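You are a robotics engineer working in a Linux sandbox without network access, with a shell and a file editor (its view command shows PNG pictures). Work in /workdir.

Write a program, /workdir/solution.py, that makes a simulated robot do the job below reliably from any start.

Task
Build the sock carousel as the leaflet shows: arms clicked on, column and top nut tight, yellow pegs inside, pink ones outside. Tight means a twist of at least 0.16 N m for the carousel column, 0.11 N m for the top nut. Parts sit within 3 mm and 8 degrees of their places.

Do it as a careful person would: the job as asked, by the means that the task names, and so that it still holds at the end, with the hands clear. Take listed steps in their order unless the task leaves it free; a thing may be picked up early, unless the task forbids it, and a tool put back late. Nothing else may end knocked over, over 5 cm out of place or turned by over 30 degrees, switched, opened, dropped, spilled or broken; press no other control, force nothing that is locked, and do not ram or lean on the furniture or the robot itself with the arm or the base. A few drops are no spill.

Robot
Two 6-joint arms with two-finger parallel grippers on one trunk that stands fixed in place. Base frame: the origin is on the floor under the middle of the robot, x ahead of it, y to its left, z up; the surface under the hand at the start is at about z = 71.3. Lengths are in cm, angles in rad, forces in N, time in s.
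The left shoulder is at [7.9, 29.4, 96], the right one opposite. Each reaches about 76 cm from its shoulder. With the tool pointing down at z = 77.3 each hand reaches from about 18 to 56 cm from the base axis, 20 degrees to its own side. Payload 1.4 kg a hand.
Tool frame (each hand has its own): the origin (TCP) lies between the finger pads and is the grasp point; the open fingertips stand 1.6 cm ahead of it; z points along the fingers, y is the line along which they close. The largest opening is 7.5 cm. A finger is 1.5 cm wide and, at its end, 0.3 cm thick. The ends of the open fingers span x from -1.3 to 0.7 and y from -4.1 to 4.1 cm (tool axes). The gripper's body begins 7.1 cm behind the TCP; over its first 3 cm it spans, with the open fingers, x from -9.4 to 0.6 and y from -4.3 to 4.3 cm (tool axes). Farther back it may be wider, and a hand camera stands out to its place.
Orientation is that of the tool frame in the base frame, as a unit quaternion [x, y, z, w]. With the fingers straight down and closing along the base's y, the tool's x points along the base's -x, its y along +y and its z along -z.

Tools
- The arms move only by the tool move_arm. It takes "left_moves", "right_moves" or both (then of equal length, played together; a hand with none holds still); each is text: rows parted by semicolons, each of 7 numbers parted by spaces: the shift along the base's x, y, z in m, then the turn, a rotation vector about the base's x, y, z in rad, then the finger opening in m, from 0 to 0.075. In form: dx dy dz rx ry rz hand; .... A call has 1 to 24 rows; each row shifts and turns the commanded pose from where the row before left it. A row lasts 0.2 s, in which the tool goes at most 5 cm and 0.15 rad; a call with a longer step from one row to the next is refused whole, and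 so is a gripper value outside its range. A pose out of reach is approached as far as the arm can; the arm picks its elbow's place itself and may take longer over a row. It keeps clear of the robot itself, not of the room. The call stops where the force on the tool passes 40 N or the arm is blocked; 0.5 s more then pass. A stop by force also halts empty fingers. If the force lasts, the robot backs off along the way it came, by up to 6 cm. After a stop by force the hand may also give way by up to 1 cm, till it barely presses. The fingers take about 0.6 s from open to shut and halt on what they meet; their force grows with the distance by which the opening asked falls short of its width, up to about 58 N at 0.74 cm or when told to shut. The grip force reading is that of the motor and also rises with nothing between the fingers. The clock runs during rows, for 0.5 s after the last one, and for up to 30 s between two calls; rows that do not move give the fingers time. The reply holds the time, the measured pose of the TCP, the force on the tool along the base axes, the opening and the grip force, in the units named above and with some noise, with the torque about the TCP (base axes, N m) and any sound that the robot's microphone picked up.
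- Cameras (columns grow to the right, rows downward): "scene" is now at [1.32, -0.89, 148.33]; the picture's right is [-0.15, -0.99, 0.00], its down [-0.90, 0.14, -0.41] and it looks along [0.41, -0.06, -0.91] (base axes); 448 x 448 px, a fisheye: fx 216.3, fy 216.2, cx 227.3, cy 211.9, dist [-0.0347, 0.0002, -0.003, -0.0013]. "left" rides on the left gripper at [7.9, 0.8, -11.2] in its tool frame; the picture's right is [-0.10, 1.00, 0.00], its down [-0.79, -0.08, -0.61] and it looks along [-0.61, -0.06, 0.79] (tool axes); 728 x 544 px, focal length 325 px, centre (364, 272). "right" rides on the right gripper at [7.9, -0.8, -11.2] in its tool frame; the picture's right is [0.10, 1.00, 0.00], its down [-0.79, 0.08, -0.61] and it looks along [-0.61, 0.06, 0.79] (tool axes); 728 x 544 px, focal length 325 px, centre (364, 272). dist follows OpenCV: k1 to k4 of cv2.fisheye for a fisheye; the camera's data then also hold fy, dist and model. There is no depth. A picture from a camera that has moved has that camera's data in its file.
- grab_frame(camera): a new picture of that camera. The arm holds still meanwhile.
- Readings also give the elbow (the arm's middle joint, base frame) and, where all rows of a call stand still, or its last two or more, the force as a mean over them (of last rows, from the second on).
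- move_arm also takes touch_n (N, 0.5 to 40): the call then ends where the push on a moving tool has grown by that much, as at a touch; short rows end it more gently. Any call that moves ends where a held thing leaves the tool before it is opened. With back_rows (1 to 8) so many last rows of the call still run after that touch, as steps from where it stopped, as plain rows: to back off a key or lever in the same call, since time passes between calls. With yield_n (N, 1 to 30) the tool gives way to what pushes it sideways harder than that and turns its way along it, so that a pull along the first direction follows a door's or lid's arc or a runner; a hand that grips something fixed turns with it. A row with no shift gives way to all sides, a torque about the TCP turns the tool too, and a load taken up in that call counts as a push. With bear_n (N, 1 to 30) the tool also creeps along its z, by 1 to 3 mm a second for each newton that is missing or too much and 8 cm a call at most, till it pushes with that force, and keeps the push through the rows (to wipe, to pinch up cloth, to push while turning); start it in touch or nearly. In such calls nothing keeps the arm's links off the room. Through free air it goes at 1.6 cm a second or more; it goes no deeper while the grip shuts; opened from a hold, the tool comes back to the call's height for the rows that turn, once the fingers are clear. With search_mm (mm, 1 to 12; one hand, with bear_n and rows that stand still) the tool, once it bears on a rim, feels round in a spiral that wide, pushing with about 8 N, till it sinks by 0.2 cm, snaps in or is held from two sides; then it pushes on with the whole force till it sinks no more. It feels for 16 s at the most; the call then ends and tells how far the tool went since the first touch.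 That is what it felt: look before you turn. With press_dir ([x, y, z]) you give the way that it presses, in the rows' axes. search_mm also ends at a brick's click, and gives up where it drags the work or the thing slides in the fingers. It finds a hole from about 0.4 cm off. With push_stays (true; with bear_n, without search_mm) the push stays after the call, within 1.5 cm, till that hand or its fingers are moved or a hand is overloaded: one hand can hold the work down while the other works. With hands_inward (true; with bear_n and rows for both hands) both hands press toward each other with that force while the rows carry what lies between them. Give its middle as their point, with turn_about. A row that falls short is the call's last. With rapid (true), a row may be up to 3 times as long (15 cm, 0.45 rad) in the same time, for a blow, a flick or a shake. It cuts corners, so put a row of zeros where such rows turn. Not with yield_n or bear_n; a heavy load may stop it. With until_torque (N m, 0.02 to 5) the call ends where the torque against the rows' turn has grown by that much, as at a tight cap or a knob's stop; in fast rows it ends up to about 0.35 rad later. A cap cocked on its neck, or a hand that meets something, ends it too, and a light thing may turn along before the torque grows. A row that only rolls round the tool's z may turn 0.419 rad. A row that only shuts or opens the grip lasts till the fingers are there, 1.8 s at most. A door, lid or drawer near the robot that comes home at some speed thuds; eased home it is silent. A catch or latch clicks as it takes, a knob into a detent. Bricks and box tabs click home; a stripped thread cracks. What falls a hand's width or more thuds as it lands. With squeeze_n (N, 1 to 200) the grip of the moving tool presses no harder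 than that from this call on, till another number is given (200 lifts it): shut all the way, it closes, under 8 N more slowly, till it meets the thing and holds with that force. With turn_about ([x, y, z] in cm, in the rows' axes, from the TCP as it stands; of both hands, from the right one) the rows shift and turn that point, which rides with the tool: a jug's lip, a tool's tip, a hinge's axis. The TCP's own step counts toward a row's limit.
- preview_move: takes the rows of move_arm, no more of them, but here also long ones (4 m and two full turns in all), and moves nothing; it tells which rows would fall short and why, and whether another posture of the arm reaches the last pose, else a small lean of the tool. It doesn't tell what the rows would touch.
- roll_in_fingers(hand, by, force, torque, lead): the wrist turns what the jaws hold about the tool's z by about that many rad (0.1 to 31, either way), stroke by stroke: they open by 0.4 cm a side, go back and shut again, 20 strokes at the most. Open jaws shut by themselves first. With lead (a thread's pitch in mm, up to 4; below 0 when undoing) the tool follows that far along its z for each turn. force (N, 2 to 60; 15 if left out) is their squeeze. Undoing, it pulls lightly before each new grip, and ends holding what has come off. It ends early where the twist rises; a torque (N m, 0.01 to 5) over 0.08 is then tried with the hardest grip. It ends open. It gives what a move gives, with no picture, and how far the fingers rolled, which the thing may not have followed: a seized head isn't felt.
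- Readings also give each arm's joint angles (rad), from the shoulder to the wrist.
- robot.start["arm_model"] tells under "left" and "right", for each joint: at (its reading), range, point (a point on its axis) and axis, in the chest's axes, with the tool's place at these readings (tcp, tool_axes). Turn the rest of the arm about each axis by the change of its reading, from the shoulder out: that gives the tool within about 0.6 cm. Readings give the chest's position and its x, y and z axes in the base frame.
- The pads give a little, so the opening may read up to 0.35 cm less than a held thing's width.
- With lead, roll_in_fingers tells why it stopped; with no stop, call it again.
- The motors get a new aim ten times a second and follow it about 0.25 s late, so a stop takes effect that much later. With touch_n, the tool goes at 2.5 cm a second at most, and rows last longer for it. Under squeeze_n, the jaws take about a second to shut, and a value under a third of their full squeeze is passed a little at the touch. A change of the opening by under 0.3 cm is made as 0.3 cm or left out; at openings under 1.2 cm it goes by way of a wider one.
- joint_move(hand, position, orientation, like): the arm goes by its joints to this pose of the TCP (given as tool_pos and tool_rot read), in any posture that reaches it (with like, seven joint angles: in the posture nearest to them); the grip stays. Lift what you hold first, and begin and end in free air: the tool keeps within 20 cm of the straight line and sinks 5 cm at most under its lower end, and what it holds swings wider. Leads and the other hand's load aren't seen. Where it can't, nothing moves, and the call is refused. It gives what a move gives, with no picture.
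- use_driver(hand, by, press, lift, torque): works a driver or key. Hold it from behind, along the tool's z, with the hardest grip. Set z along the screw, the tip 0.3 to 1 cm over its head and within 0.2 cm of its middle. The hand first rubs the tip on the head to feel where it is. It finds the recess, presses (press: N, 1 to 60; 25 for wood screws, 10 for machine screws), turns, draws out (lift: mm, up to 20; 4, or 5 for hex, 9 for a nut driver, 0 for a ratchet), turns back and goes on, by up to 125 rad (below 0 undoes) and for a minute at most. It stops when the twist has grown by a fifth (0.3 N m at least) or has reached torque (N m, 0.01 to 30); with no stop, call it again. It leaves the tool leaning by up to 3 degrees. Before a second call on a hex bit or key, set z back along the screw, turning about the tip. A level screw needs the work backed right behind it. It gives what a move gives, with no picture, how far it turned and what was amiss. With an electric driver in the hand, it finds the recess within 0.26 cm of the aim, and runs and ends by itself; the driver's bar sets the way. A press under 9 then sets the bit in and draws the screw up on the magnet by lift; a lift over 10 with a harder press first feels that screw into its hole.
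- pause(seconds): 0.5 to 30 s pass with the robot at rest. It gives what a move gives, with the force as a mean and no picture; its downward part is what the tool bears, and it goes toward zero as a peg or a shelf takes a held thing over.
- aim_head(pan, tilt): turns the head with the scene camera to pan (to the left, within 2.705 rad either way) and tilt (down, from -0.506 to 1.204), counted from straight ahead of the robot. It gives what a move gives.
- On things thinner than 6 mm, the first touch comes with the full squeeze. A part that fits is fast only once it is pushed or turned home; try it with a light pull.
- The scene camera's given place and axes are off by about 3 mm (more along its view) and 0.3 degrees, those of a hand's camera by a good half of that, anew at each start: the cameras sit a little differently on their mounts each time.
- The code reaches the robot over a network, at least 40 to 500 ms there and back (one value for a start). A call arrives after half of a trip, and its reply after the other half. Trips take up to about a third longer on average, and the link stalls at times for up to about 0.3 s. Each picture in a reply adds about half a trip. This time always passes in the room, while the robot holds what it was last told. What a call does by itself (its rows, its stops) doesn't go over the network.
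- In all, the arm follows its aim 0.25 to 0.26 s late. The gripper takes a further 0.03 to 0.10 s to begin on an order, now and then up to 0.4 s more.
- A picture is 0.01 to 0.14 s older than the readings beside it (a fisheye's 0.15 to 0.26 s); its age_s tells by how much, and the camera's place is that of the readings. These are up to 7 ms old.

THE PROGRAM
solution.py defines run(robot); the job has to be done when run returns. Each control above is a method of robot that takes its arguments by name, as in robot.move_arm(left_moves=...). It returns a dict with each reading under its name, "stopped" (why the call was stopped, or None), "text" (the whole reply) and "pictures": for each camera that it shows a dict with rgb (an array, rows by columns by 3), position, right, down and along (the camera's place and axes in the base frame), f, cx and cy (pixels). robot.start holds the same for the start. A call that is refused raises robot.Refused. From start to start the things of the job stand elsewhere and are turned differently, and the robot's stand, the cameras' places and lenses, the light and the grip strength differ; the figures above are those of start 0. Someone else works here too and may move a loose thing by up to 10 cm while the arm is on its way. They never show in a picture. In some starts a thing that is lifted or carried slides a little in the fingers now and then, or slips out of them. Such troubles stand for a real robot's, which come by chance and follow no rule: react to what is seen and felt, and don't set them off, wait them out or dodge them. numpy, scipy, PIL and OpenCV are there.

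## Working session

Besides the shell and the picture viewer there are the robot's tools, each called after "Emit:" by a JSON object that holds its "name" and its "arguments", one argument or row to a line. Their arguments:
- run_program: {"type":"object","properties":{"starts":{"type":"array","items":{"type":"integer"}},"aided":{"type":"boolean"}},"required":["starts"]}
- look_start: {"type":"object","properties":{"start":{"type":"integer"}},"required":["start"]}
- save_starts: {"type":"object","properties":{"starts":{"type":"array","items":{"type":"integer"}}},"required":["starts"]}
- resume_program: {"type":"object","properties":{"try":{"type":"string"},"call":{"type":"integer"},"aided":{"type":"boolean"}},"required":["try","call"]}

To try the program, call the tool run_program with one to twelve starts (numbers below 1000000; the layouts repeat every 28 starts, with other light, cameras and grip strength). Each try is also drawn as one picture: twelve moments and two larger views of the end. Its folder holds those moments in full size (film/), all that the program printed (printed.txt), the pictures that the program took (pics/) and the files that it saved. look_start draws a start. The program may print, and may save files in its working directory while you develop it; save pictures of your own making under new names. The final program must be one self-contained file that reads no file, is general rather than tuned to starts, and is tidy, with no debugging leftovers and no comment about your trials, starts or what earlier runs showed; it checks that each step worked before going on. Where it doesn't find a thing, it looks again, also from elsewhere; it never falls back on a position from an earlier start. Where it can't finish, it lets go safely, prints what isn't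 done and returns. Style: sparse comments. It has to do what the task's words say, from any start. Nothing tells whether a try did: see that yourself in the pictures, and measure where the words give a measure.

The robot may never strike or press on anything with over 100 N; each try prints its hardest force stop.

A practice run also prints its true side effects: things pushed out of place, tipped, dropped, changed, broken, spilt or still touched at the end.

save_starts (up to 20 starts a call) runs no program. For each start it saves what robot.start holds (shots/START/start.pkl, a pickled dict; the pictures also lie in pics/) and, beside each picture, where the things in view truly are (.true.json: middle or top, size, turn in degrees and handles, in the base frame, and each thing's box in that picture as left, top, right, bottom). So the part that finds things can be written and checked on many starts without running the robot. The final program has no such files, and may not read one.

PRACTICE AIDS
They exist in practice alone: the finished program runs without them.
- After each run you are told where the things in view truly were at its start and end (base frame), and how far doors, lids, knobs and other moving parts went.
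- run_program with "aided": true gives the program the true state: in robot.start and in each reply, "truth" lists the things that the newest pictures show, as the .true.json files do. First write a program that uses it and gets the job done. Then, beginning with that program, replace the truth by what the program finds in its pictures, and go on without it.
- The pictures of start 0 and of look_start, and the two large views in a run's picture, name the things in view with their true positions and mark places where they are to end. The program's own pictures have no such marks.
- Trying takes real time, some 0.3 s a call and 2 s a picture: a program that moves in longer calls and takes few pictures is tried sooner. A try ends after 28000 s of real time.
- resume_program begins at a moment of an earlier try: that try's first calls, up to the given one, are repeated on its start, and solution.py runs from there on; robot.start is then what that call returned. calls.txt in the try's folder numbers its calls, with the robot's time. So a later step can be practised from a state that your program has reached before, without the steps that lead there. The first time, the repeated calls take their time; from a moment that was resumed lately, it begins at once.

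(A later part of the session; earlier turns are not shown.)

```bash
cd /workdir && sed -n 283,520p dev/src/h_build.py
```

```text
    def landed(self, aimed, seen):
        """The load has come down on the rim; it was aimed, and is seen, this far from the rim's middle."""
        misses = seen - self.errors
        self.heights.append(misses[:, 2] + 0.1 * self.chance(misses / 2))
        self.odds *= (1 - 0.7 * self.chance(misses)) * (1 - 0.5 * self.chance(aimed - self.errors))


SWEEP = 1.8


@dataclass
class Thread:
    """knob: the height at which the part is turned. twist: the reading when it is tight, joint friction included."""
    knob: float
    strokes: int
    twist: float


THREADS = {COLUMN: Thread(7.5, 7, 0.42), NUT: Thread(2.2, 12, 0.36)}


# poses from which an arm falls to where it lies: over its end, with its other face up, and off its edge
LEANING = np.array([about(Z, turn) @ pose(-side * ARM_END * X, -side * slope * Y)
                    @ pose([side * ARM_END, 0, ARM_TOP], PI * X)
                    for turn, side, slope in product((0, PI), (-1, 1), (1.1, 1.22))])
TIPPED = pose(1.3 * Z) @ about(X, yaws(4, 2 * PI) + PI / 4) @ pose(-ARM_TOP / 2 * Z)


def fallen(frame):
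    flat = max(frame @ inverse(np.vstack([LEANING[:4], TIPPED])), key=lambda option: option[2, 2])
    return lying_at(ARM, UPRIGHT, heading(flat[:3, 0]), flat[:3, 3])


def cheapest(moves):
    return min((move.cost for move in moves), default=np.inf)


class Builder(Workplace):
    def confirm(self, picture, part, guess, planned, slack):
        """The motion that takes the part from planned to where this picture has it, near guess. A flat view does not
        tell how a standing peg is turned."""
        kind, corners = part.kind, carry(part.frame, part.kind.shape.corners)
        others = [(other.kind.shape, guess @ inverse(kind.like(part.frame, guess)) @ other.frame)
                  for other in self.map.parts if other is not part]
        others += [(CHEST, UPRIGHT), (LEAFLET, self.room.leaflet)] + self.carousel.pieces()
        others = [(shape, frame) for shape, frame in others
                  if shape.hides(carry(inverse(frame), corners), point(inverse(frame), picture.eye)).any()]
        scene = picture.covered(others, 0.05)
        sighting = judge(scene, kind, guess, 0, 0.2)
        if sighting.fit.met < 0.65:
            nearby = judge(scene, kind, snap(scene, kind, guess, 1.5), 0, 0.2)
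            sighting = max(sighting, nearby, key=lambda one: one.fit.met)
        seen, inside = coverage(scene, kind, sighting.fit.frame)[:2]
        frame = shifted(sighting.frame, point(sighting.fit.frame - sighting.frame, kind.shape.middle))
        if kind in PEGS.values() and part.upright and unit(picture.eye - part.middle)[2] < 0.4:
            frame = nudge(frame, gap(kind.like(guess, frame), frame) * [0, 0, 0, 1, 1, 1])
        trace('confirm', kind.name, sighting.fit.met, sighting.fit.count, inside, seen, gap(frame, planned), gap(frame, sighting.frame)[:3])
        enough = np.clip(1.05 - inside, 0.45, 0.68 if kind is COLUMN else 0.8)
        if part not in self.map.parts or sighting.fit.met < enough:
            if part in self.map.parts and others and seen < 0.35 and part.looks > 2:
                return kind.like(guess, planned) @ inverse(planned)
            part.merit *= 0.8 if inside > 0.2 else 0.5
        elif self.map.agrees(replace(part, frame=frame), planned, slack):
            return kind.like(frame, planned) @ inverse(planned)
        else:
            self.map.put(kind, shifted(sighting.frame, (part.rest - sighting.frame)[2, 3] * Z), 0.6, part)
        raise Trouble('the %s is not where it was' % kind.name)

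    def approach(self, move, way, opening):
        """Comes to within way of a grip and looks at the part again; gives the motion that mends the plan."""
        hand, part, planned = move.hand, move.part, move.part.frame
        self.travel(hand, hand.joints_for(shifted(move.source @ move.grip.frames[0], way)), opening)
        picture = self.scan(hand)
        picture.camera, guess = hand.here @ hand.lens(), part.frame
        for seen, relative, _ in picture.view.notes:
            if seen is part:
                guess = shifted(guess, point(picture.camera @ relative - guess, part.kind.shape.middle))
        return self.confirm(picture, part, guess, planned, 1.3)

    def opening_for(self, move):
        """A part that is gripped askew needs a wider opening, as far as its neighbours leave room for that."""
        hand, part, heights = move.hand, move.part, self.heights(move.part)
        joints = hand.joints_for(move.source @ move.grip.frames[0] @ pose(np.outer([0, 1.5, 3.6, 6], -Z)))
        askew = abs(gap(part.kind.like(move.source, part.frame), part.frame)[5])

        def room(play):
            outside = heights.arm_clearance(hand, joints, hand_points(move.grip.openings(play)[0])).min()
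            return min(outside + 0.2, play / 2 - 0.6 * askew, 0.9)
        return move.grip.widths[0] + max((1.9, 2.3, 2.7, 3.1), key=room)

    def pick(self, move):
        hand, part, grip = move.hand, move.part, move.grip.frames[0]
        planned, tool = part.frame, move.source @ grip
        motion = self.approach(move, -6 * tool[:3, 2], self.opening_for(move))
        trace('opening', hand.told - move.grip.widths[0])
        for slack in (1.1, 0.5):
            hand.settle(motion @ tool @ pose(-2.4 * Z), 0.3, 3)
            before = motion @ planned
            motion = self.confirm(hand.look(), part, before, before, slack) @ motion
            if length(point(motion @ planned - before, part.kind.shape.middle)) < 0.7:
                break
        tool = motion @ tool
        # this posture is shunned from now on, unless the grip takes
        hand.failures.append(hand.joints_for(move.source @ grip))
        if not hand.slide(tool, 0.8):
            raise Trouble('something is in the way of the %s' % part.kind.name)
        hand.settle(tool, 0.3, 3)
        trace('pick miss', gap(tool, hand.here))
        if length(gap(tool, hand.here)[:3]) > 0.7:
            raise Trouble('the fingers do not get round the %s' % part.kind.name)
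        hand.stay(1, 0, squeeze_n=200)
        self.map.parts.remove(part)
        if part.kind in PEGS.values() and part.upright and move.index is None:
            move = move.settled(hand.width)
        step = gap(inverse(hand.here) @ tool, UPRIGHT) * [1, 0, 1, 0, 1, 0]
        seat = pose(step[:3], step[3:]) @ inverse(move.grip.frames[0])
        hand.load = Load(part.kind, seat, seat, move.grip.widths[0], move)
        hand.check_load()
        hand.failures.pop()
        hand.lift(4)
        hand.check_load()

    def drag(self, move):
        hand, part, handle = move.hand, move.part, move.handle
        tool = self.approach(move, 4 * Z, 0.0) @ move.source @ move.grip.frames[0]
        hand.settle(shifted(tool, 1.3 * Z), 0.25, 3)
        hand.failures.append(hand.joints)
        hand.slide(shifted(tool, 0.25 * bool(handle.hooks) * unit(move.way)), 0.4, push=0.8 * handle.push)
        start, self.tumbled = hand.here, self.tumbled or part.kind is ARM
        trace('drag from', gap(start, tool), hand.force, near(hand.robot, part.kind.name, part.middle, 8))
        hand.slide(shifted(tool, move.way / handle.share), 0.6, push=handle.push)
        self.map.put(part.kind, shifted(part.frame, handle.share * (hand.here - start)[:3, 3] * (X + Y)), 0.55, part)
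        trace('drag to', gap(hand.here, tool), hand.force, move.way)
        hand.lift(4, 0.8)
        self.scan(hand)
        trace('dragged', near(hand.robot, part.kind.name.split()[-1], part.middle, 12))
        if any(length(other.middle - part.middle) < 0.25 * length(move.way) for other in self.map.of(part.kind)):
            raise Trouble('the %s does not follow the fingertips' % part.kind.name)
        hand.failures.pop()

    def let_go(self, hand, way):
        hand.stay(2, hand.load.width + 1.2)
        hand.load = None
        hand.slide(shifted(hand.here, 1.5 * unit(way)), 0.8)
        hand.slide(shifted(hand.here, way - 1.5 * unit(way)))

    def set_down(self, hand, target):
        """Puts the load on the table, as nearly at target as the way it sits in the fingers allows."""
        load, heights = hand.load, self.heights()

        def best_tool():
            exact, planned = target @ inverse(load.seat), target @ load.move.grip.frames[0]
            tools = nudge(exact, np.outer(np.linspace(0, 1, 8), gap(planned, exact)))
            lowest = carry(tools, load.points)[..., 2].min(1)
            tools = shifted(tools, np.outer(lowest[0] - lowest, Z))
            joints = hand.joints_for(shifted(tools[:, None], np.outer([0, 0.3, 3], Z)))
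            free = heights.arm_clearance(hand, joints[:, 1:], hand_points(hand.width)).all(1)
            fits = (hand.leeway(joints) > 0).all(1) * (1 + free)
            return tools[fits.argmax() if fits.any() else -1]
        self.travel(hand, hand.joints_for(shifted(best_tool(), 3 * Z)))
        hand.check_load()
        self.tumbled |= regard_load(hand, hand.look()) < 0.6 and load.kind is ARM
        tool = best_tool()
        hand.settle(shifted(tool, 0.7 * Z), 0.15, 3)
        if carry(tool, load.points)[:, 2].min() < TABLE + 1.5:
            hand.land(tool)
        trace('set down', near(hand.robot, load.kind.name.split()[-1], target[:3, 3], 8))
        frame = shifted(target, (hand.here @ load.seat - target)[:3, 3] * (X + Y))
        falls = load.kind is ARM and frame[2, 2] < 0.9 and not ARM.on_edge(frame)
        if load.kind is ARM and self.upturned is not None:
            self.upturned = None if falls else frame[:3, 3]
        self.tumbled |= falls
        self.map.put(load.kind, fallen(frame) if falls else frame, 0.7)
        self.let_go(hand, -6 * hand.here[:3, 2] if falls or hand.here[2, 2] > -0.54 else 5 * Z)
        self.scan(hand)

    def aim_load(self, hand, index, turn, free=True):
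        """Looks at the carousel, and at the load while that hangs free; gives the pose of the load's slot."""
        hand.check_load()
        picture, kind = hand.look(), hand.load.kind
        if free and regard_load(hand, picture) < (0.58 if kind is ARM else 0.45):
            raise Trouble('the %s is not held as it should be' % kind.name)
        held = hand.here @ hand.load.seat
        picture.cover(kind.shape, held, 0.1)
        slot = kind.like(self.carousel.sight(picture, kind, index, turn), held)
        debug(hand, picture, held, slot)
        return slot

    def line_up(self, hand, index, offset):
        """Brings the load's lip to just above the rim of its slot, offset from where that is seen; gives this rim."""
        kind, fitting = hand.load.kind, FITTINGS[hand.load.kind]
        for look in range(5):
            rim = shifted(self.aim_load(hand, index, 0.2 * (look == 0)), fitting.entry * Z + offset) @ pose(fitting.lip)
            tip = hand.load.seat @ pose(fitting.lip)
            over = (hand.here @ tip - rim)[:3, 3]
            if over[2] < -0.1 and length(over[:2]) < 0.35:
                return rim
            if not hand.reaches(shifted(rim, np.outer([1, fitting.rest - fitting.entry], Z)) @ inverse(tip)).all():
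                raise Trouble('the %s is held too much askew' % kind.name)
            aim = tip, rim, 0.45, fitting.weights
            miss = length(hand.miss(*aim)[0])
            trace('   miss', hand.miss(*aim)[0])
            if look and miss < 0.7 + 0.25 * look:
                break
            if miss > 4:
                hand.settle(shifted(rim, (1.1 if over[2] > 1.4 else 0.55) * Z) @ inverse(tip), 0.3, 2)
            if miss <= 4 or over[2] <= 1.4:
                hand.trim(*aim)
        if length(hand.miss(*aim)[0]) > 4:
            raise Trouble('the %s does not come in line' % kind.name)
        return rim

    def insert(self, hand, index):
        """Dips the load past the rim of its slot and takes it home; learns from each landing on the rim."""
        load, fitting = hand.load, FITTINGS[hand.load.kind]
        sight = unit(hand.here[:3] @ (load.seat @ pose(fitting.lip) - hand.lens())[:, 3])
        hunch = Hunch(sight, self.carousel.slot(load.kind, index)[:3, :2] @ fitting.weights[:2, :2])
        is_peg = load.kind in PEGS.values()
        for dips in range(10):
            error = hunch.best()
            rim, tip = self.line_up(hand, index, error), load.seat @ pose(fitting.lip)
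            hand.dip(tip, (hand.here @ tip - rim)[2, 3] + (1.1 if is_peg else 0.85))
            trace('dip', (rim - hand.here @ tip)[2, 3], hand.force, near(hand.robot, load.kind.name.split()[-1], rim[:3, 3], 5))
            slot, tip = self.aim_load(hand, index, 0.1, load.kind is COLUMN), load.seat @ pose(fitting.lip)
            seen = (hand.here @ tip - slot @ pose(fitting.lip))[:3, 3] - fitting.entry * Z
            trace('sunk', -seen[2], error, seen)
            sunk = min((error - seen)[2], (rim - hand.here @ tip)[2, 3])
            entered = sunk > (0.12 if is_peg or load.kind is COLUMN else 0.3)
            if entered and self.take_home(hand, index, shifted(slot, error), sunk > 0.3 or dips > 2):
                return
            hunch.landed(error, seen)
            hand.dip(tip, min((hand.here @ tip - rim)[2, 3], 0) - 0.7)
        raise Trouble('the %s does not go in' % load.kind.name)

    def take_home(self, hand, index, slot, sure):
        """Brings a load that seems to have entered down to its seat; tells whether it went."""
        kind, fitting = hand.load.kind, FITTINGS[hand.load.kind]
```

```bash
cd /workdir && sed -n 300,420p dev/src/c_vision.py
```

```text
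            yield frame, handicap
            if kind is COLUMN and len(turns) > 1:
                place = point(frame @ END_FOR_END, kind.shape.middle)
                yield lying_at(kind, rest, turns[best] + PI, place, lift), handicap


END_FOR_END = pose(COLLAR_TOP * Z, PI * X)
COLUMN_BODY = Shape().solid(ring(1.65, 0), ring(1.65, COLLAR_TOP))


def spindle_sign(picture, frame):
    """Positive if the column's thin spindle is seen where this pose has it, negative if it is seen to be missing."""
    axis = carry(frame, np.outer(np.linspace(COLLAR_TOP + 0.15, SPINDLE_TOP - 0.2, 12), Z))
    lanes = axis + np.outer([0, -0.5, 0.5], unit(np.cross(frame[:3, 2], axis[0] - picture.eye)))[:, None]
    index, pixels, masks = picture.index(lanes), picture.project(lanes), picture.masks
    hidden = grow(picture.draw(COLUMN_BODY, frame), 1) | masks['pink'] | masks['yellow'] | masks['wood']
    shown = (picture.shows(lanes.reshape(-1, 3)).reshape(3, -1) & ~hidden[index]).all(0)
    along = unit(pixels[0, -1] - pixels[0, 0])
    miss, strength = find_edges(picture, pixels[1:].reshape(-1, 2), np.tile([-along[1], along[0]], (24, 1)), 2.5)
    edges = (np.tanh(strength / 20) * np.exp(-(miss / 2) ** 2)).reshape(2, -1).sum(0)
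    return shown @ (edges - 0.7 - 0.5 * (masks['table'] | masks['teal'])[index][0]) / max(shown.sum(), 6)


def match_holes(picture, frame, tries=3):
    """An arm's pose near frame, perhaps end for end, in which its bright top and dark holes match best."""
    grid = np.dstack(np.meshgrid(np.arange(-80, 81), np.arange(-24, 25), ARM_TOP * 10)) / 10
    face = np.abs(grid[12:-12, 28:-28, :2])
    pattern = np.float32((face < [ARM_END, 0.85]).all(2)) * 0.6 + 0.4
    for rim, _ in ARM.shape.holes:
        pattern[(np.abs(grid[12:-12, 28:-28] - rim.mean(0)) <= np.ptp(rim, axis=0) / 2 + 0.01).all(2)] = 0
    options = []
    for trial in frame @ about(Z, np.linspace(-0.2, 0.2, 11)):
        spots = carry(trial, grid)
        at = np.float32(picture.project(spots))
        light = cv2.remap(picture.rgb, at[..., 0], at[..., 1], cv2.INTER_LINEAR).min(2)
        shown = picture.free[picture.index(spots)] & (light > 0)
        light = np.float32(np.where(shown, light, 0.8 * np.percentile(light * shown, 90)))
        for flip in (0, 1):
            scores = cv2.matchTemplate(light, pattern[:, ::1 - 2 * flip].copy(), cv2.TM_CCOEFF)
            _, score, _, best = cv2.minMaxLoc(scores)
            options.append((score, trial @ pose([best[0] / 10 - 2.8, best[1] / 10 - 1.2, 0], PI * flip * Z)))
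    found = max(options, key=lambda option: option[0])[1]
    settled = tries == 1 or length((found - frame)[:3, 3]) < 1.8
    return found if settled else match_holes(picture, found, tries - 1)


def judge(picture, kind, guess, handicap, slack, perched=False):
    """Fits and scores a guess; one that is perched may take any height and tilt."""
    guess, give = match_holes(picture, guess) if kind is ARM and guess[2, 2] > 0.5 else guess, slack + 2 * perched
    prior = stiffness([1 + perched, 1 + perched, 0.03 + give, *[0.005 + give / 12] * 2, 0.3])
    result = fit([picture], kind.shape, guess, prior, reaches=(7, 6) * perched + (5, 4, 3, 2, 2))
    seen, inside, outside, ground = coverage(picture, kind, result.frame)
    score = (inside - outside + result.met) / 2 - handicap - max(0, 0.25 - ground) * 2 - max(0, 0.7 - seen)
    score -= 0.03 * ((result.frame[2, 3] - guess[2, 3]) / (0.1 + give)) ** 2
    score -= 0.2 * perched * max(0, TABLE - 0.5 - carry(result.frame, kind.shape.corners)[:, 2].min())
    vote = 0.0
    if kind is COLUMN and guess[2, 2] < 0.5:
        vote = spindle_sign(picture, result.frame) - spindle_sign(picture, result.frame @ END_FOR_END)
    middle = point(result.frame, kind.shape.middle)
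    place = picture.cast(picture.project(middle), point(guess, kind.shape.middle)[2])
    frame = about(Z, gap(result.frame, guess)[5]) @ guess
    frame = result.frame if perched else shifted(frame, place - point(frame, kind.shape.middle))
    return Sighting(kind, frame, result, score + 0.1 * min(vote, 0), seen, vote, perched)


def is_credible(sighting):
    """An unusual pose needs better evidence."""
    if sighting.kind.on_edge(sighting.frame):
        return sighting.score > 0.75
    return not sighting.perched or min(sighting.seen, sighting.fit.met) > 0.72


def against_leaflet(picture, room, slack):
    """A column that has rolled up to the leaflet is white on white, so its edges alone have to tell."""
    places = carry(room.leaflet, box_points((-2.2, -LEAFLET_HALF, 1.6), (-0.8, LEAFLET_HALF, 1.6), 0.71))
    frames = [lying_at(COLUMN, COLUMN.rests[0][0], heading(side * room.leaflet[:3, 1]), place)
              for place in places[picture.shows(places) & (picture.depth(places) < 40)] for side in (-1, 1)]
    frames.sort(key=lambda frame: -agreement(picture, COLUMN.shape, frame, 5))
    options = [judge(picture, COLUMN, frame, 0, slack) for frame in frames[:5]]
    options = [replace(one, score=one.fit.met) for one in options if min(one.fit.met, one.seen) > 0.72 and one.vote > 0]
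    return sorted(options, key=lambda option: option.score)[-1:]


def detect(picture, room, slack, kinds, strays=(), tumbled=False):
    """The parts on the table in a picture whose camera is known to within slack. Strays may also be perched, and
    an arm that has tumbled may lie on its edge."""
    sightings = []
    for colour in dict.fromkeys(kind.colour for kind in kinds):
        mask = picture.masks[colour] & picture.free
        if colour == 'white':
            mask &= ~picture.draw(LEAFLET, room.leaflet)
        mask = grow(grow(grow(mask, 1), -2), 1)
        evidence = np.float32(mask) + 0.45 * (~picture.free | picture.masks['pink'] | picture.masks['yellow']) * ~mask
        evidence = cv2.GaussianBlur(np.float32(evidence), (0, 0), 0.7)
        for _ in range(3):
            count, labels, boxes, centres = cv2.connectedComponentsWithStats(np.uint8(mask))
            for k in range(1, count):
                area, reach, blob, options = boxes[k, 4], boxes[k, 2:4].max() / 2, labels == k, []
                if area < 50 or not room.holds(picture.cast(centres[k], TABLE + 1), -1.5 - 2 * slack):
                    continue
                for perched, kind in [(False, kind) for kind in kinds] + [(True, kind) for kind in strays]:
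                    if kind.colour == colour and not (perched and any(option.score > 0.8 for option in options)):
                        for guess, handicap in guesses(picture, kind, evidence, centres[k], reach, area, perched):
                            options.append(judge(picture, kind, guess, handicap, slack, perched))
                            enough = not tumbled or max(option.score for option in options) > 0.88
                            if kind is ARM and not perched and enough:
                                break
                best = max(filter(is_credible, options), key=lambda option: option.score, default=None)
                if best and best.score > 0.5 and room.holds(best.frame[:3, 3], -0.5 - 2 * slack):
                    sightings.append(best)
                    taken = grow(picture.draw(best.kind.shape, best.fit.frame), 3)
                    evidence[taken] = np.minimum(evidence[taken], 0.3)
                    blob &= taken
                mask &= ~blob
            mask = grow(grow(mask, -2), 2)
    if COLUMN in strays and all(sighting.kind is not COLUMN for sighting in sightings):
        sightings += against_leaflet(picture, room, slack)
    return sightings


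# ---------------------------------------------------------------- the room
```

```bash
cd /workdir && cat dev/src/g_job.py
```

```text
# ---------------------------------------------------------------- the job

def tool_pose(at, facing, tilt=0.0, roll=0.0):
    """Fingers down, leaning their tips by tilt toward the heading facing, and rolled about themselves."""
    return pose(at) @ about(Z, facing) @ about(Y, PI - tilt) @ about(Z, roll)


PARKED = np.array([-1.2, -0.15, 1.8, 1.49, 0, 0])


class Workplace:
    def __init__(self, robot):
        self.robot, self.random = robot, np.random.default_rng(1)
        self.hands = [Hand(robot, name) for name in ('left', 'right')]
        self.carousel, self.tight, self.doubt = None, set(), 0
        self.tumbled, self.upturned, self.unseen = False, None, []
        for hand in self.hands:
            hand.anchor()
            hand.swing(np.r_[hand.aim[0], PARKED[1:]], self.parking(hand))
        robot.aim_head(pan=-0.15, tilt=0.95)
        self.room = Room(self.overview())
        self.ground = Heights.ground(self.room, self.hands)
        self.map = Map(self.room, self.hands)

    def overview(self):
        plan = plan_view(self.robot.grab_frame(camera='scene')['pictures']['scene'])
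        plan.view = View(None, None, None, plan.camera)
        return plan

    def follow_foot(self):
        """Finds the foot or the peg block again if the head sees bare table where it stood; tells whether the foot
        has been moved."""
        def bare(kind, frame):
            return plan.masks['table'][grow(plan.draw(kind.shape, frame), -5)].mean()
        plan, foot = self.overview(), self.carousel.frame
        for block in self.map.sure(BLOCK):
            if bare(BLOCK, block.frame) > 0.06:
                self.map.put(BLOCK, snap(plan, BLOCK, block.frame, 11), 0.6, block)
        if bare(FOOT, foot) > 0.12:
            self.carousel.frame = snap(plan, FOOT, foot, 13)
        return length((self.carousel.frame - foot)[:3, 3]) > 1.5

    def loose(self, kind):
        return kind.count - (self.carousel.count(kind) if self.carousel else 0)

    @staticmethod
    def parking(hand):
        return PARKED * [hand.side, 1, 1, 1, 1, 1]

    def heights(self, *without, spin=0.0):
        def bulk(part):
            unsteady = part.kind in PEGS.values() and part.upright and part.frame[2, 3] < TABLE + 0.3
            return BERTH if unsteady else part.kind.shape
        bodies = [(bulk(part), part.frame) for part in self.map.parts if part not in without]
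        return Heights(self.ground, bodies + (self.carousel.bodies(spin) if self.carousel else []))

    @staticmethod
    def route(hand, goal, points, heights, margin):
        """Stops on a free way to goal: straight if it can be, else over higher or drawn-in postures."""
        def clear(a, b):
            path = hand.paced(a, b, 1.5)
            need = np.full(len(path), margin)
            need[:4], need[-4:] = min(margin, ends.get(id(a), margin)), min(margin, ends.get(id(b), margin))
            return (heights.arm_clearance(hand, path, points) >= np.maximum(need, MARGINS[0])).all()

        def above(joints):
            lifted = [hand.joints_for(shifted(hand.tool(joints), rise * Z)) for rise in (4, 9, 15)]
            raised = [joints - [0, bend, 0, 0, 0, 0] for bend in (0.15, 0.35)]
            drawn = [np.r_[joints[0], lift, 1.55, 1.3, 0, joints[5]] for lift in (0.1, -0.3)]
            stops = lifted + raised + drawn
            return [joints] + [stop for stop in stops if hand.leeway(stop) > 0.02 and clear(joints, stop)]
        start = hand.joints.copy()
        ends = {id(joints): float(heights.arm_clearance(hand, joints[None], points)[0]) for joints in (start, goal)}
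        if clear(start, goal):
            return [goal]
        pairs = [(a, b) for b in above(goal) for a in above(start)]
        for a, b in sorted(pairs, key=lambda ab: length(ab[0] - start) + length(ab[0] - ab[1]) + length(ab[1] - goal)):
            if clear(a, b):
                return [stop for stop in (a, b) if stop is not start and stop is not goal] + [goal]
        return None

    @staticmethod
    def draw_clear(hand, points, heights):
        """Takes an arm that has no room, or a load from under the carousel's arms, out into the open."""
        steps = np.arange(1, 13)[:, None]
        ways = np.vstack([outward(yaws(16, 2 * PI)), 0 * Z])[:, None] * steps + np.minimum(steps, 2) * Z
        joints = hand.joints_for(shifted(hand.here, ways))
        costs = 1 + heights.crowding(arm_points(hand.links(np.nan_to_num(joints)), points))
        costs = np.where(hand.leeway(joints) > -0.02, costs, np.inf).cumsum(1)
        costs[heights.arm_clearance(hand, joints, points) < 0.6] = np.inf
        way, step = np.unravel_index(costs.argmin(), costs.shape)
        if np.isfinite(costs[way, step]):
            hand.follow(joints[way, :step + 1])

    def park(self, hands):
        for hand in hands:
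            if np.abs(hand.aim - self.parking(hand)).max() > 0.15:
                self.go(hand, self.parking(hand))
            hand.anchored = False

    def travel(self, hand, goal, opening=None):
        self.park([other for other in self.hands if other is not hand])
        self.go(hand, goal, opening)

    def go(self, hand, goal, opening=None):
        if not hand.anchored:
            hand.anchor()
        hand.leads, heights, points = hand.usual_leads, self.heights(), hand.points()
        if opening is not None:
            points = hand_points(min(opening, WIDE))
            swept = np.vstack([hand_points(width) for width in np.linspace(hand.width, min(opening, WIDE), 6)])
            for _ in range(3):
                if heights.clearance(carry(hand.here, swept)) < 0.6:
                    hand.lift(2.5)
        if not heights.arm_clearance(hand, hand.joints[None], points)[0]:
            self.draw_clear(hand, points, heights)
        if hand.leeway(goal) < -0.02:
            raise Trouble('the %s arm does not reach so far' % hand.name)
        routes = (self.route(hand, goal, points, heights, margin) for margin in (2.0, 1.0, 0.6))
        stops = next(filter(None, routes), None)
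        if not stops:
            raise NoWay('no free way for the %s arm' % hand.name)
        if not hand.swing(*stops, opening=opening):
            raise Trouble('the %s arm was stopped: %s' % (hand.name, hand.reply['stopped']))

    def take_in(self, picture, slack):
        scene = picture.covered(self.carousel.pieces() if self.carousel else [], 0.2)
        blocks = detect(scene, self.room, slack, [BLOCK])
        known = [block for block in blocks if block.score > 0.7] or self.map.sure(BLOCK) * (slack < 1)
        behind = scene.covered([(BLOCK.shape, block.frame) for block in known], 0)
        kinds = [kind for kind in KINDS[:-1] if self.loose(kind)]
        strays = [kind for kind in kinds if slack < 1
                  and sum(part.merit > 0.75 and not part.perched for part in self.map.of(kind)) < self.loose(kind)]
        self.map.absorb(scene, detect(behind, self.room, slack, kinds, strays, self.tumbled) + blocks, slack)
        self.map.adjust()
        self.map.prune(self.loose)
        return scene

    def scan(self, hand):
        known = sum(view.arm is hand and len(view.notes) > 1 for view in self.map.views)
        return self.take_in(hand.look(), 1.0 if known < 2 else 0.6 if known < 5 else 0.25)

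    def look_from(self, hand, joints):
        try:
            self.travel(hand, joints)
        except NoWay:
            return
        self.scan(hand)

    def viewpoints(self, hand, spots, weights, size):
        """Free postures that look toward these spots, and which of the spots each one shows."""
        rng = self.random
        aims = rng.choice(spots, size, p=weights / weights.sum()) + rng.normal(size=(size, 3)) * [4, 4, 0]
        tools = (tool_pose(aims, heading(aims - hand.shoulder[:3, 3]), rng.uniform(-0.15, 0.95, size))
                 @ about(X, rng.normal(0, 0.25, size)) @ about(Z, rng.uniform(-1.7, 1.7, size))
                 @ pose(np.outer(rng.uniform(11, 20, size), -Z)))
        joints = hand.joints_for(tools)
        joints = joints[(hand.leeway(joints) > 0.06) & (tools[:, 2, 3] > TABLE + 10)]
        joints = joints[self.heights().arm_clearance(hand, joints + [0, 0.06, 0, 0, 0, 0], hand_points(WIDE)) >= 2]
        local = carry(inverse(hand.camera(joints, 0.0, hand.errors)), spots)
        across, down = (local[..., k] / np.maximum(local[..., 2], 0.1) for k in (0, 1))
        return joints, (np.abs(across) < 0.9) & (down > -0.7) & (down < -0.05) & (local[..., 2] < 33)

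    def survey(self, hand, count):
        """Looks at the table from varied postures, chosen to show many parts and to tell the arm's errors apart."""
        looks = np.array([part.looks for part in self.map.parts], float)
        joints, shows = self.viewpoints(hand, np.array([part.middle for part in self.map.parts]), 1 + 0 * looks, 1500)
        trials = hand.errors + np.vstack([np.zeros(len(ERROR_SPREAD)), np.diag(ERROR_SPREAD) * 1e-3])
        cameras = hand.camera(joints[:, None], 0.0, trials)
        slopes = gap(cameras[:, 1:], cameras[:, :1]) * 1e3 * [1, 1, 1, 25, 25, 25] / 0.15
        slopes *= (np.minimum(shows.sum(1), 4)[:, None, None] / 4) ** 2
        known, chosen = np.eye(len(ERROR_SPREAD)), []
        for _ in range(count):
            gain = np.linalg.slogdet(np.eye(6) + np.swapaxes(slopes, 1, 2) @ np.linalg.inv(known) @ slopes)[1]
            best = np.argmax(gain + shows @ (1.5 / (1 + looks) ** 2))
            known, looks = known + slopes[best] @ slopes[best].T, looks + shows[best]
            chosen.append(best)
        for step in range(count):
            best = min(chosen, key=lambda k: -shows[k].sum() if step < 2 else length(joints[k] - hand.aim))
            chosen.remove(best)
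            self.look_from(hand, joints[best])

    def search(self, kind, count, looks):
        """Looks round the table until so many parts of this kind are known, first where the head sees their colour."""
        if len(self.map.sure(kind)) >= count:
            return True
        self.park(self.hands)
        plan = self.take_in(self.overview(), 0.3)
        plan = plan.covered([(other.shape, part.frame) for other in KINDS for part in self.map.sure(other)], 0.7)
        spots = box_points((10, -85, TABLE + 1), (85, 45, TABLE + 1), 2.5)
        spots = spots[self.room.holds(spots, 0.5)]
        colour = plan.masks[kind.colour] & plan.free & ~plan.draw(LEAFLET, self.room.leaflet)
        weights = 0.004 + cv2.blur(np.float32(colour), (17, 17))[plan.index(spots)]
        for hand in self.hands:
            weights += 0.03 * np.exp(-(length((spots - hand.last_held)[:, :2]) / 12) ** 2)
        for part in self.map.of(kind):
            if part not in self.map.sure(kind):
                weights += 0.3 * np.exp(-(length((spots - part.middle)[:, :2]) / 3) ** 2)
        for _ in range(looks):
            options = [(hand, *view) for hand in self.hands
                       for view in zip(*self.viewpoints(hand, spots, weights, 300))]
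            hand, joints, shows = max(options, key=lambda option: option[2] @ weights)
            self.look_from(hand, joints)
            weights[shows] *= 0.35
            trace('search', kind.name, len(self.map.sure(kind)), count)
            if len(self.map.sure(kind)) >= count:
                return True
        return False

    @staticmethod
    def access(hand, frames, grips, heights, picking, rise=4.0):
        """For each grip, the cost of the best of these part poses (inf if none can be served), and that pose."""
        tools = (frames[:, None] @ grips.frames).reshape(-1, 4, 4)
        ways = -6 * tools[:, :3, 2] if picking else np.tile(rise * Z, (len(tools), 1))
        joints = hand.joints_for(shifted(tools[:, None], ways[:, None] * np.array([[0], [0.25], [0.6], [1]])))
        leeway = hand.leeway(joints).min(1).reshape(len(frames), -1)
        joints = joints.reshape(*leeway.shape, 4, 6)
        guess = 0.04 / np.maximum(leeway, 1e-3) + 0.1 * (joints[..., 0, 4:] ** 2).sum(-1)
        guess += 0.1 / (joints[..., 2].min(-1) - 0.3) ** 2
        for failure in hand.failures:
            guess += 6 * np.exp(-(length(joints[..., 0, :] - failure) / 0.3) ** 2)
        guess[leeway < 0.015] = np.inf
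        if picking or not grips.widths.any():
            guess += 2.5 * (heights.clearance(carry(tools, SIGHT_LINES)) == 0).reshape(guess.shape)
        costs = np.full(len(grips.widths), np.inf)
        chosen = np.zeros(len(costs), int)
        for k, opening in enumerate(grips.openings(1.8 if picking else 1.1)):
            points = hand_points(opening, pad_points(grips.widths[k]))
            order = np.argsort(guess[:, k])[:np.isfinite(guess[:, k]).sum()]
            order = order[heights.clearance(carry(tools.reshape(*leeway.shape, 4, 4)[order, k], points)) > 0]
            for batch in np.array_split(order, len(order) // 6 + 1):
                if len(batch) and guess[batch[0], k] + 0.15 < costs[k]:
                    room = heights.arm_clearance(hand, joints[batch, k], points).min(1)
                    total = np.where(room > 0, guess[batch, k] + 0.3 / (room + 0.05), np.inf)
                    if total.min() < costs[k]:
                        costs[k], chosen[k] = total.min(), batch[total.argmin()]
        return costs, frames[chosen]

    def free_spots(self, heights, radius):
        """Places on the table with room round them, those in easy reach of both arms first."""
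        room = cv2.distanceTransform(np.uint8(heights.top <= TABLE), cv2.DIST_L2, 5)[::5, ::5] * heights.STEP
        spots = np.c_[np.argwhere(room > -1) * 5 * heights.STEP + heights.CORNER, np.full(room.size, TABLE)]
        reach = np.array([length((spots - hand.shoulder[:3, 3])[:, :2]) for hand in self.hands])
        score = np.minimum(room.ravel(), radius + 4) - 0.2 * np.abs(reach.min(0) - 36) - 0.1 * reach.max(0)
        score -= 0.5 * np.maximum(0, 28 - spots[:, 0])
        score[(room.ravel() < radius + 0.5) | (reach.min(0) > 56) | ~self.room.holds(spots, radius + 1.5)] = -np.inf
        chosen = []
        while np.isfinite(score.max()) and len(chosen) < 14:
            chosen.append(spots[score.argmax()])
            score[length(spots - chosen[-1]) < 5] = -np.inf
        return chosen

    def stages(self, kind, source, heights):
        """Poses in which a part from source can be set down on the way: standing, or lying as it does."""
        here = point(source, kind.shape.middle)
        rests = [rest for rest, _, _ in kind.rests if rest[2, 2] > 0.9 or abs(rest[2, :3] @ source[2, :3]) > 0.7]
        spots = self.free_spots(heights, 2.5) + [here] * bool(self.room.holds(here, 3))
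        shape = cloud(kind.shape, 0.8)
        for spot in spots:
            for rest in rests:
                upright = rest[2, 2] > 0.9
                turns = yaws(1 if upright and kind in (COLUMN, HUB, NUT) else 12, 2 * PI)
                for yaw in turns[:6 if upright and kind.fold == 2 else 12]:
                    frame = lying_at(kind, rest, yaw, spot)
                    points = carry(frame, shape)
                    if heights.clearance(points + 0.2 * Z) >= 1 and self.room.holds(points, 1.5).all():
                        yield frame

    def pick_costs(self, hand, part, grips, heights):
        """Like access; a peg or a lying column may also be gripped askew, since the pads turn it true."""
        sources = variants(part.kind, part.frame)
        levels = np.round(point(grips.frames, 0.9 * Z)[:, 2]) * (not part.upright)
        costs, chosen = self.access(hand, sources, grips, heights, True)
        fees = (1.3, 3.5, 7, 9)[:4 if grips is PEG_CARRIES else 2]
        fees = fees if part.kind in PEGS.values() else (5, 7) * (part.kind is COLUMN and not part.upright)
        for (turn, fee), level in product(zip((0.3, 0.5, 0.65, 0.8), fees), set(levels[grips.widths < 5])):
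            if (costs + grips.costs).min() > fee + 1:
                rows, pivot = np.flatnonzero((levels == level) & (grips.widths < 5)), point(part.frame, level * Z)
                frames = np.vstack([pose(pivot, side * turn * Z) @ pose(-pivot) @ sources for side in (-1, 1)])
                askew, turned = self.access(hand, frames, grips[rows], heights, True)
                better = askew + fee < costs[rows]
                costs[rows[better]], chosen[rows[better]] = askew[better] + fee, turned[better]
        return costs, chosen

    def direct(self, part, ends, heights):
        """The moves that take a part straight to one of the ends, which are moves without a source."""
        for hand in self.hands:
            own = [end for end in ends if end.hand is hand]
            if own:
                grips = joined(end.grip for end in own)
                for end, cost, source in zip(own, *self.pick_costs(hand, part, grips, heights)):
                    if np.isfinite(cost):
                        yield replace(end, cost=end.cost + cost, part=part, source=source)

    def holds_on(self, part, heights):
        """For each hand, the best grips that it can take on a part where it lies, with their costs and sources."""
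        grips = (PEG_CARRIES if part.kind in PEGS.values() and part.upright
                 else EDGE_GRIPS if part.kind.on_edge(part.frame) else CARRIES[part.kind])
        for hand in self.hands:
            costs, sources = self.pick_costs(hand, part, grips, heights)
            order = np.argsort(costs + grips.costs)[:min(10, np.isfinite(costs).sum())]
            if len(order):
                yield hand, grips[order], (costs + grips.costs)[order], sources[order]

    def grip_cost(self, part, heights):
        return min((costs[0] for _, _, costs, _ in self.holds_on(part, heights)), default=FAR)

    def detours(self, part, onward):
        """Moves that set a part down elsewhere; onward gives the cost of going on from a pose."""
        kind, heights = part.kind, self.heights(part)
        holds = list(self.holds_on(part, heights))
        stages = list(self.stages(kind, part.frame, heights)) if holds else []
        moves, fee = [], DETOUR - 0.3 + 3 * (kind in PEGS.values())
        for index in self.random.permutation(len(stages))[:150]:
            options = []
            for hand, grips, costs, sources in holds:
                down, targets = self.access(hand, variants(kind, stages[index]), grips, heights, False)
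                k = np.argmin(costs + 2 * down)
                options.append(Move(fee + costs[k] + 2 * down[k], part, hand, grips[[k]], sources[k], targets[k]))
            move = min(options, key=lambda option: option.cost)
            if np.isfinite(move.cost):
                moves.append(replace(move, cost=move.cost + onward(move.target)))
            if sum(move.cost < FAR for move in moves) >= 10:
                break
        return moves

    def remoteness(self, place):
        return abs(min(length((place - hand.shoulder[:3, 3])[:2]) for hand in self.hands) - 42)

    def drags(self, part, heights):
        """Moves that slide a part over the table with the shut fingertips; a peg is laid down by that."""
        if part.kind not in HANDLES or part.perched:
            return
        body, points = carry(part.frame, cloud(part.kind.shape, 0.8)) + 0.2 * Z, hand_points(0)
        ways = outward(yaws(16, 2 * PI) + heading(part.frame[:3, 0]))[:, None] * np.arange(1, 13)[:, None]
        swept = body + ways[:, :, None]
        free = (heights.clearance(swept) >= np.minimum(0.1 * np.arange(1, 13), 0.6)) & self.room.holds(swept, 0).all(-1)
        free[:, 0] = True
        for hand, handle in product(self.hands, HANDLES[part.kind]):
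            grips, spots = handle.grips, carry(part.frame, handle.spots)
            within = np.digitize(spots[:, 2] - part.middle[2], handle.band) == 1
            for spot in spots[within & (handle.upright == part.upright)]:
                inward = (part.middle - spot) * (X + Y)
                behind, beside = ways[:, 0] @ unit(inward), length(np.cross(ways[:, 0], inward))
                rows = np.flatnonzero(free[:, 1] & ((behind > 0) & (beside < handle.hooks) | (not handle.hooks)))
                if not len(rows) or length((spot - hand.shoulder[:3, 3])[:2]) > 79:
                    continue
                costs, sources = self.access(hand, pose(spot) @ about(Z, yaws(24, 2 * PI)), grips, heights, False)
                for k in np.argsort(costs + grips.costs)[:min(4, np.isfinite(costs).sum())]:
                    tool = sources[k] @ grips.frames[k]
                    joints = hand.joints_for(shifted(tool, ways[rows] - 0.2 * handle.hooks * Z))
                    room = np.minimum.accumulate(heights.arm_clearance(hand, joints, points) * free[rows], 1)
                    # the flank of a leaning finger is a wedge, and drives the part off its way
                    flank = np.cross(tool[:3, 2], ways[rows, 0])[:, 2] * bool(handle.hooks and part.upright)
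                    for row, step in np.argwhere(room > 0):
                        if step + 1 in handle.spans:
                            cost = handle.cost + costs[k] + grips.costs[k] + 0.3 / (room[row, step] + 0.05)
                            cost += (1 - handle.share) * (3 - behind[rows[row]] + self.random.random())
                            target = shifted(sources[k], ways[rows[row], step])
                            yield Move(cost + 12 * flank[row] ** 2, part, hand, grips[[k]], sources[k], target,
                                       handle=handle)

    def shifts(self, part, onward):
        """The most promising drags, with the cost of going on; toward the edge of reach only as a last resort."""
        best = {}
        for move in sorted(self.drags(part, self.heights(part)), key=lambda option: -option.cost):
            best[tuple(np.round(move.way, 1))] = move
        moves = sorted(best.values(), key=lambda move: move.cost + 0.3 * self.remoteness(part.middle + move.way))
        for move in moves[:24]:
            cost = move.cost + onward(shifted(part.frame, move.way))
            recedes = self.remoteness(part.middle + move.way) > max(self.remoteness(part.middle), 18)
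            if cost < FAR or not recedes:
                yield replace(move, cost=cost + FAR * recedes)

    def outlook(self, part):
        """A function that tells how hard the part is to grip in a pose, once all is gone but the finished carousel."""
        blocks = [(BLOCK.shape, block.frame) for block in self.map.of(BLOCK)]
        heights = Heights(self.ground, [(ENVELOPE, self.carousel.frame)] + blocks)
        return lambda frame: self.grip_cost(replace(part, frame=frame), heights)

    def clearings(self, part):
        """Moves that take a neighbour out of the way of a part that no hand can get at."""
        def effort(*gone):
            heights = self.heights(part, *gone)
            gains = ((move, self.remoteness(part.middle) - self.remoteness(part.middle + move.way))
                     for move in self.drags(part, heights))
            return min([costs[0] for _, _, costs, _ in self.holds_on(part, heights)]
                       or [FAR + move.cost - gain for move, gain in gains if gain > 1] or [np.inf])
        blockers = [other for other in self.map.parts if other is not part and other.kind in GRIPS
                    and length(other.middle - part.middle) < 24]
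        least = effort(*blockers)
        trace('clearings', least, effort())
        if effort() <= least + 3:
            return []
        for other in sorted(blockers, key=lambda other: -length(other.middle - part.middle)):
            if effort(*(rest for rest in blockers if rest is not other)) <= least + 3:
                blockers.remove(other)
        moves = []
        for other in blockers:
            outlook = self.outlook(other)
            moves += self.detours(other, lambda frame: outlook(frame) + max(0, 22 - length(frame[:3, 3] - part.middle)))
        return moves


DETOUR, SPIN, FAR = 2.0, 1.2, 30.0
BERTH = Shape().solid(*rounded_box((1.4, 1.1, 1.0), 0.6, PEG_TOP - 0.65))
ENVELOPE = Shape().solid(ring(11.3, 0), ring(11.3, 15))
```

```bash
cd /workdir && grep -n -E "confirm carousel arm|confirm arm|TROUBLE|^.{0,12}move |upturned|click" runs/098_start183/trace.txt | cut -c1-220 | sed -n 1,120p
```

```text
5:[58] move pink peg 5.91 right [0.52] [0.13] [1.38] None [ 61.38 -20.5   76.65]
17:[81] move yellow peg 6.43 right [0.7] [0.31] [1.38] None [ 62.14 -10.89  76.65]
28:[104] move column 15.13 right [2.27] [3.27] [2.85] None [70.99 -7.21 75.64]
40:[127] move column 3.00 left [1.19] [0.7] [2.85] 0 [24.36 14.9  75.61]
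96:[225] move hub 1.12 left [0.52] [0.14] [5.8] 0 [59.84  6.99 75.05]
103:[238] TROUBLE the hub is not held as it should be 
112:[253] move arm 3.55 left [0.35] [0.06] [1.] None [49.08  7.97 74.9 ]
113:[255] confirm arm 0.56 42.00 0.00 0.08 [-0.23 -0.02 -0.    0.    0.    0.01] [ 0. -0. -0.]
114:[255] TROUBLE the arm is not where it was 
115:[258] move hub 2.15 left [0.7] [0.24] [5.8] 0 [47.18 21.98 75.05]
143:[288] move arm 2.63 left [0.35] [0.96] [1.8] 2 [47.25  0.9  74.49]
144:[290] confirm arm 0.99 144.00 0.99 1.00 [-0.16  0.03 -0.1   0.    0.    0.  ] [ 0.   -0.   -0.01]
146:[292] confirm arm 0.99 176.00 0.99 1.00 [ 0.01  0.03 -0.07 -0.    0.    0.  ] [ 0.03 -0.04 -0.07]
177:[330] move arm 3.12 left [0.17] [0.02] [1.8] 0 [49.21  7.22 74.5 ]
178:[332] confirm arm 0.99 114.00 0.99 1.00 [-0.07 -0.05 -0.04  0.    0.    0.  ] [ 0. -0. -0.]
180:[334] confirm arm 0.99 130.00 0.98 1.00 [ 0.07 -0.11 -0.02  0.    0.   -0.  ] [ 0.01 -0.01 -0.02]
207:[362] move arm 3.78 left [0.7] [0.24] [1.8] 1 [41.42 -8.45 74.5 ]
208:[364] confirm arm 0.99 108.00 0.87 1.00 [-0.08 -0.18  0.01 -0.    0.   -0.  ] [0. 0. 0.]
210:[366] confirm arm 0.99 124.00 0.81 1.00 [-0.09  0.03 -0.16  0.   -0.   -0.  ] [-0.14 -0.42 -0.16]
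237:[392] TROUBLE the arm does not click 
244:[406] move arm 3.19 right [0.8] [0.32] [1.8] 1 [42.81 12.13 74.5 ]
245:[411] confirm arm 0.99 102.00 0.58 1.00 [ 0.11  0.04 -0.02  0.    0.   -0.  ] [ 0.07  0.   -0.02]
247:[413] confirm arm 0.99 124.00 0.52 1.00 [-0.14  0.03  0.02  0.    0.   -0.  ] [-0.07 -0.    0.02]
285:[455] TROUBLE the arm does not click 
294:[474] move arm 1.81 left [0.91] [0.41] [1.8] None [43.05 12.09 74.5 ]
295:[479] confirm arm 0.72 86.00 0.89 1.00 [ 4.28 -0.26 -0.08 -0.   -0.   -0.01] [ 0.15 -0.01 -0.03]
296:[479] TROUBLE the arm is not where it was 
297:[482] move arm 1.81 left [0.91] [0.41] [1.8] None [43.63 11.92 74.5 ]
298:[484] confirm arm 0.73 92.00 0.90 1.00 [ 3.28 -0.09 -0.01  0.    0.   -0.01] [ 0.14 -0.01 -0.03]
299:[484] TROUBLE the arm is not where it was 
300:[487] move arm 1.81 left [0.91] [0.41] [1.8] None [43.64 11.93 74.5 ]
301:[489] confirm arm 0.77 86.00 0.89 1.00 [ 3.68 -0.13  0.03  0.    0.   -0.  ] [-0.03  0.    0.  ]
302:[489] TROUBLE the arm is not where it was 
303:[492] move arm 1.81 left [0.91] [0.41] [1.8] None [43.68 11.91 74.5 ]
304:[494] confirm arm 0.75 86.00 0.90 1.00 [ 3.69 -0.   -0.09  0.    0.    0.  ] [-0.09  0.    0.02]
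305:[494] TROUBLE the arm is not where it was 
306:[497] move arm 1.81 left [0.91] [0.41] [1.8] None [43.64 11.92 74.5 ]
307:[499] confirm arm 0.94 100.00 0.52 1.00 [ 0.13 -0.08  0.   -0.    0.   -3.14] [-0.01  0.    0.  ]
308:[499] TROUBLE the arm is not where it was 
309:[502] move arm 1.81 left [0.91] [0.41] [1.8] None [43.62 11.91 74.5 ]
310:[504] confirm arm 0.79 86.00 0.90 1.00 [ 3.94 -0.11 -0.01  0.    0.   -0.01] [-0.01  0.    0.  ]
311:[504] TROUBLE the arm is not where it was 
312:[507] move arm 1.81 left [0.91] [0.41] [1.8] None [43.67 11.92 74.5 ]
313:[509] confirm arm 0.99 102.00 0.58 1.00 [-0.08 -0.   -0.09  0.   -0.    0.  ] [ 0.41 -0.02 -0.09]
315:[512] confirm arm 0.95 122.00 0.39 1.00 [ 0.06  0.14 -0.28 -0.   -0.    3.14] [ 1.64 -0.06 -0.28]
316:[512] TROUBLE the arm is not where it was 
317:[515] move arm 1.81 left [0.91] [0.41] [1.8] None [43.62 11.92 74.5 ]
318:[517] confirm arm 0.75 86.00 0.91 1.00 [ 3.91 -0.18 -0.1   0.    0.   -0.  ] [ 0.07 -0.   -0.01]
319:[517] TROUBLE the arm is not where it was 
320:[520] move arm 1.81 left [0.91] [0.41] [1.8] None [43.67 11.92 74.5 ]
321:[522] confirm arm 0.73 86.00 0.90 1.00 [ 3.76 -0.13 -0.04  0.    0.   -0.01] [ 0.15 -0.01 -0.03]
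322:[522] TROUBLE the arm is not where it was 
323:[525] move arm 1.81 left [0.91] [0.41] [1.8] None [43.66 11.92 74.5 ]
324:[527] confirm arm 0.98 102.00 0.63 1.00 [-0.09 -0.16 -0.05 -0.    0.   -0.  ] [ 0.24 -0.01 -0.05]
326:[529] confirm arm 0.97 122.00 0.38 1.00 [ 0.    0.22 -0.25  0.    0.    0.  ] [ 1.52 -0.07 -0.25]
334:[544] move arm 3.13 left [0.] [0.] [1.8] 1 [45.97 -0.9  74.5 ]
335:[548] confirm arm 0.99 114.00 1.00 1.00 [-0.82 -0.02 -0.08  0.   -0.    0.03] [-0.   -0.01 -0.01]
337:[552] confirm arm 0.99 138.00 0.99 1.00 [-0.08  0.04 -0.07 -0.   -0.   -0.  ] [-0.03 -0.05 -0.07]
367:[587] TROUBLE the arm does not click 
377:[604] move arm 1.59 left [0.8] [0.32] [1.8] None [42.51 12.05 74.5 ]
378:[608] confirm arm 0.99 100.00 0.60 1.00 [ 0.1  -0.03  0.07  0.   -0.   -0.  ] [-0.22  0.02  0.07]
380:[611] confirm arm 0.99 122.00 0.52 1.00 [-0.14  0.07 -0.3   0.    0.    0.  ] [ 1.17 -0.06 -0.3 ]
388:[627] move arm 3.03 left [0.17] [0.02] [1.8] 1 [49.46  0.18 74.5 ]
389:[630] confirm arm 0.99 110.00 0.99 1.00 [-0.24  0.15 -0.19 -0.    0.   -0.  ] [ 0.01  0.01 -0.02]
391:[633] confirm arm 0.99 132.00 0.99 1.00 [-0.19 -0.11  0.01  0.   -0.   -0.  ] [-0.01 -0.    0.01]
430:[674] move arm 7.22 left [0.52] [0.14] [1.8] None [36.27  4.37 74.48]
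431:[676] confirm arm 0.99 108.00 0.77 1.00 [ 0.07 -0.21  0.12  0.   -0.   -0.  ] [-0.01  0.02  0.01]
433:[679] confirm arm 0.98 124.00 0.71 1.00 [-0.11  0.15 -0.2   0.    0.    0.  ] [ 0.22 -0.32 -0.2 ]
442:[697] move arm 3.35 left [0.17] [0.92] [1.8] 3 [40.29  0.89 74.5 ]
443:[699] confirm arm 0.99 142.00 1.00 1.00 [-0.2  -0.01 -0.09  0.    0.   -0.  ] [ 0.01 -0.01 -0.02]
445:[701] confirm arm 0.99 176.00 1.00 1.00 [-0.   -0.04 -0.02 -0.   -0.   -0.  ] [ 0.01 -0.01 -0.02]
476:[733] move nut 1.52 left [0.8] [0.32] [2.85] 0 [65.3   1.32 75.  ]
545:[863] move yellow peg 1.43 left [0.17] [0.04] [1.38] 0 [41.2   6.29 76.65]
578:[892] move yellow peg 1.86 left [0.] [0.25] [1.38] 2 [47.09 15.6  76.64]
637:[937] move yellow peg 1.87 left [0.35] [0.1] [1.38] 1 [56.7  15.67 76.65]
673:[968] move yellow peg 2.34 left [0.17] [0.04] [1.38] 3 [54.43 11.37 76.63]
707:[1001] move pink peg 1.60 left [0.17] [0.04] [1.38] 0 [37.43 -3.86 76.64]
742:[1032] move pink peg 1.71 left [0.17] [0.04] [1.38] 1 [29.    3.7  76.64]
773:[1063] move pink peg 1.93 right [0.52] [0.44] [1.38] 3 [ 55.02 -22.71  76.65]
813:[1108] move pink peg 2.02 right [0.52] [0.44] [1.38] 2 [ 50.79 -19.6   76.65]
```

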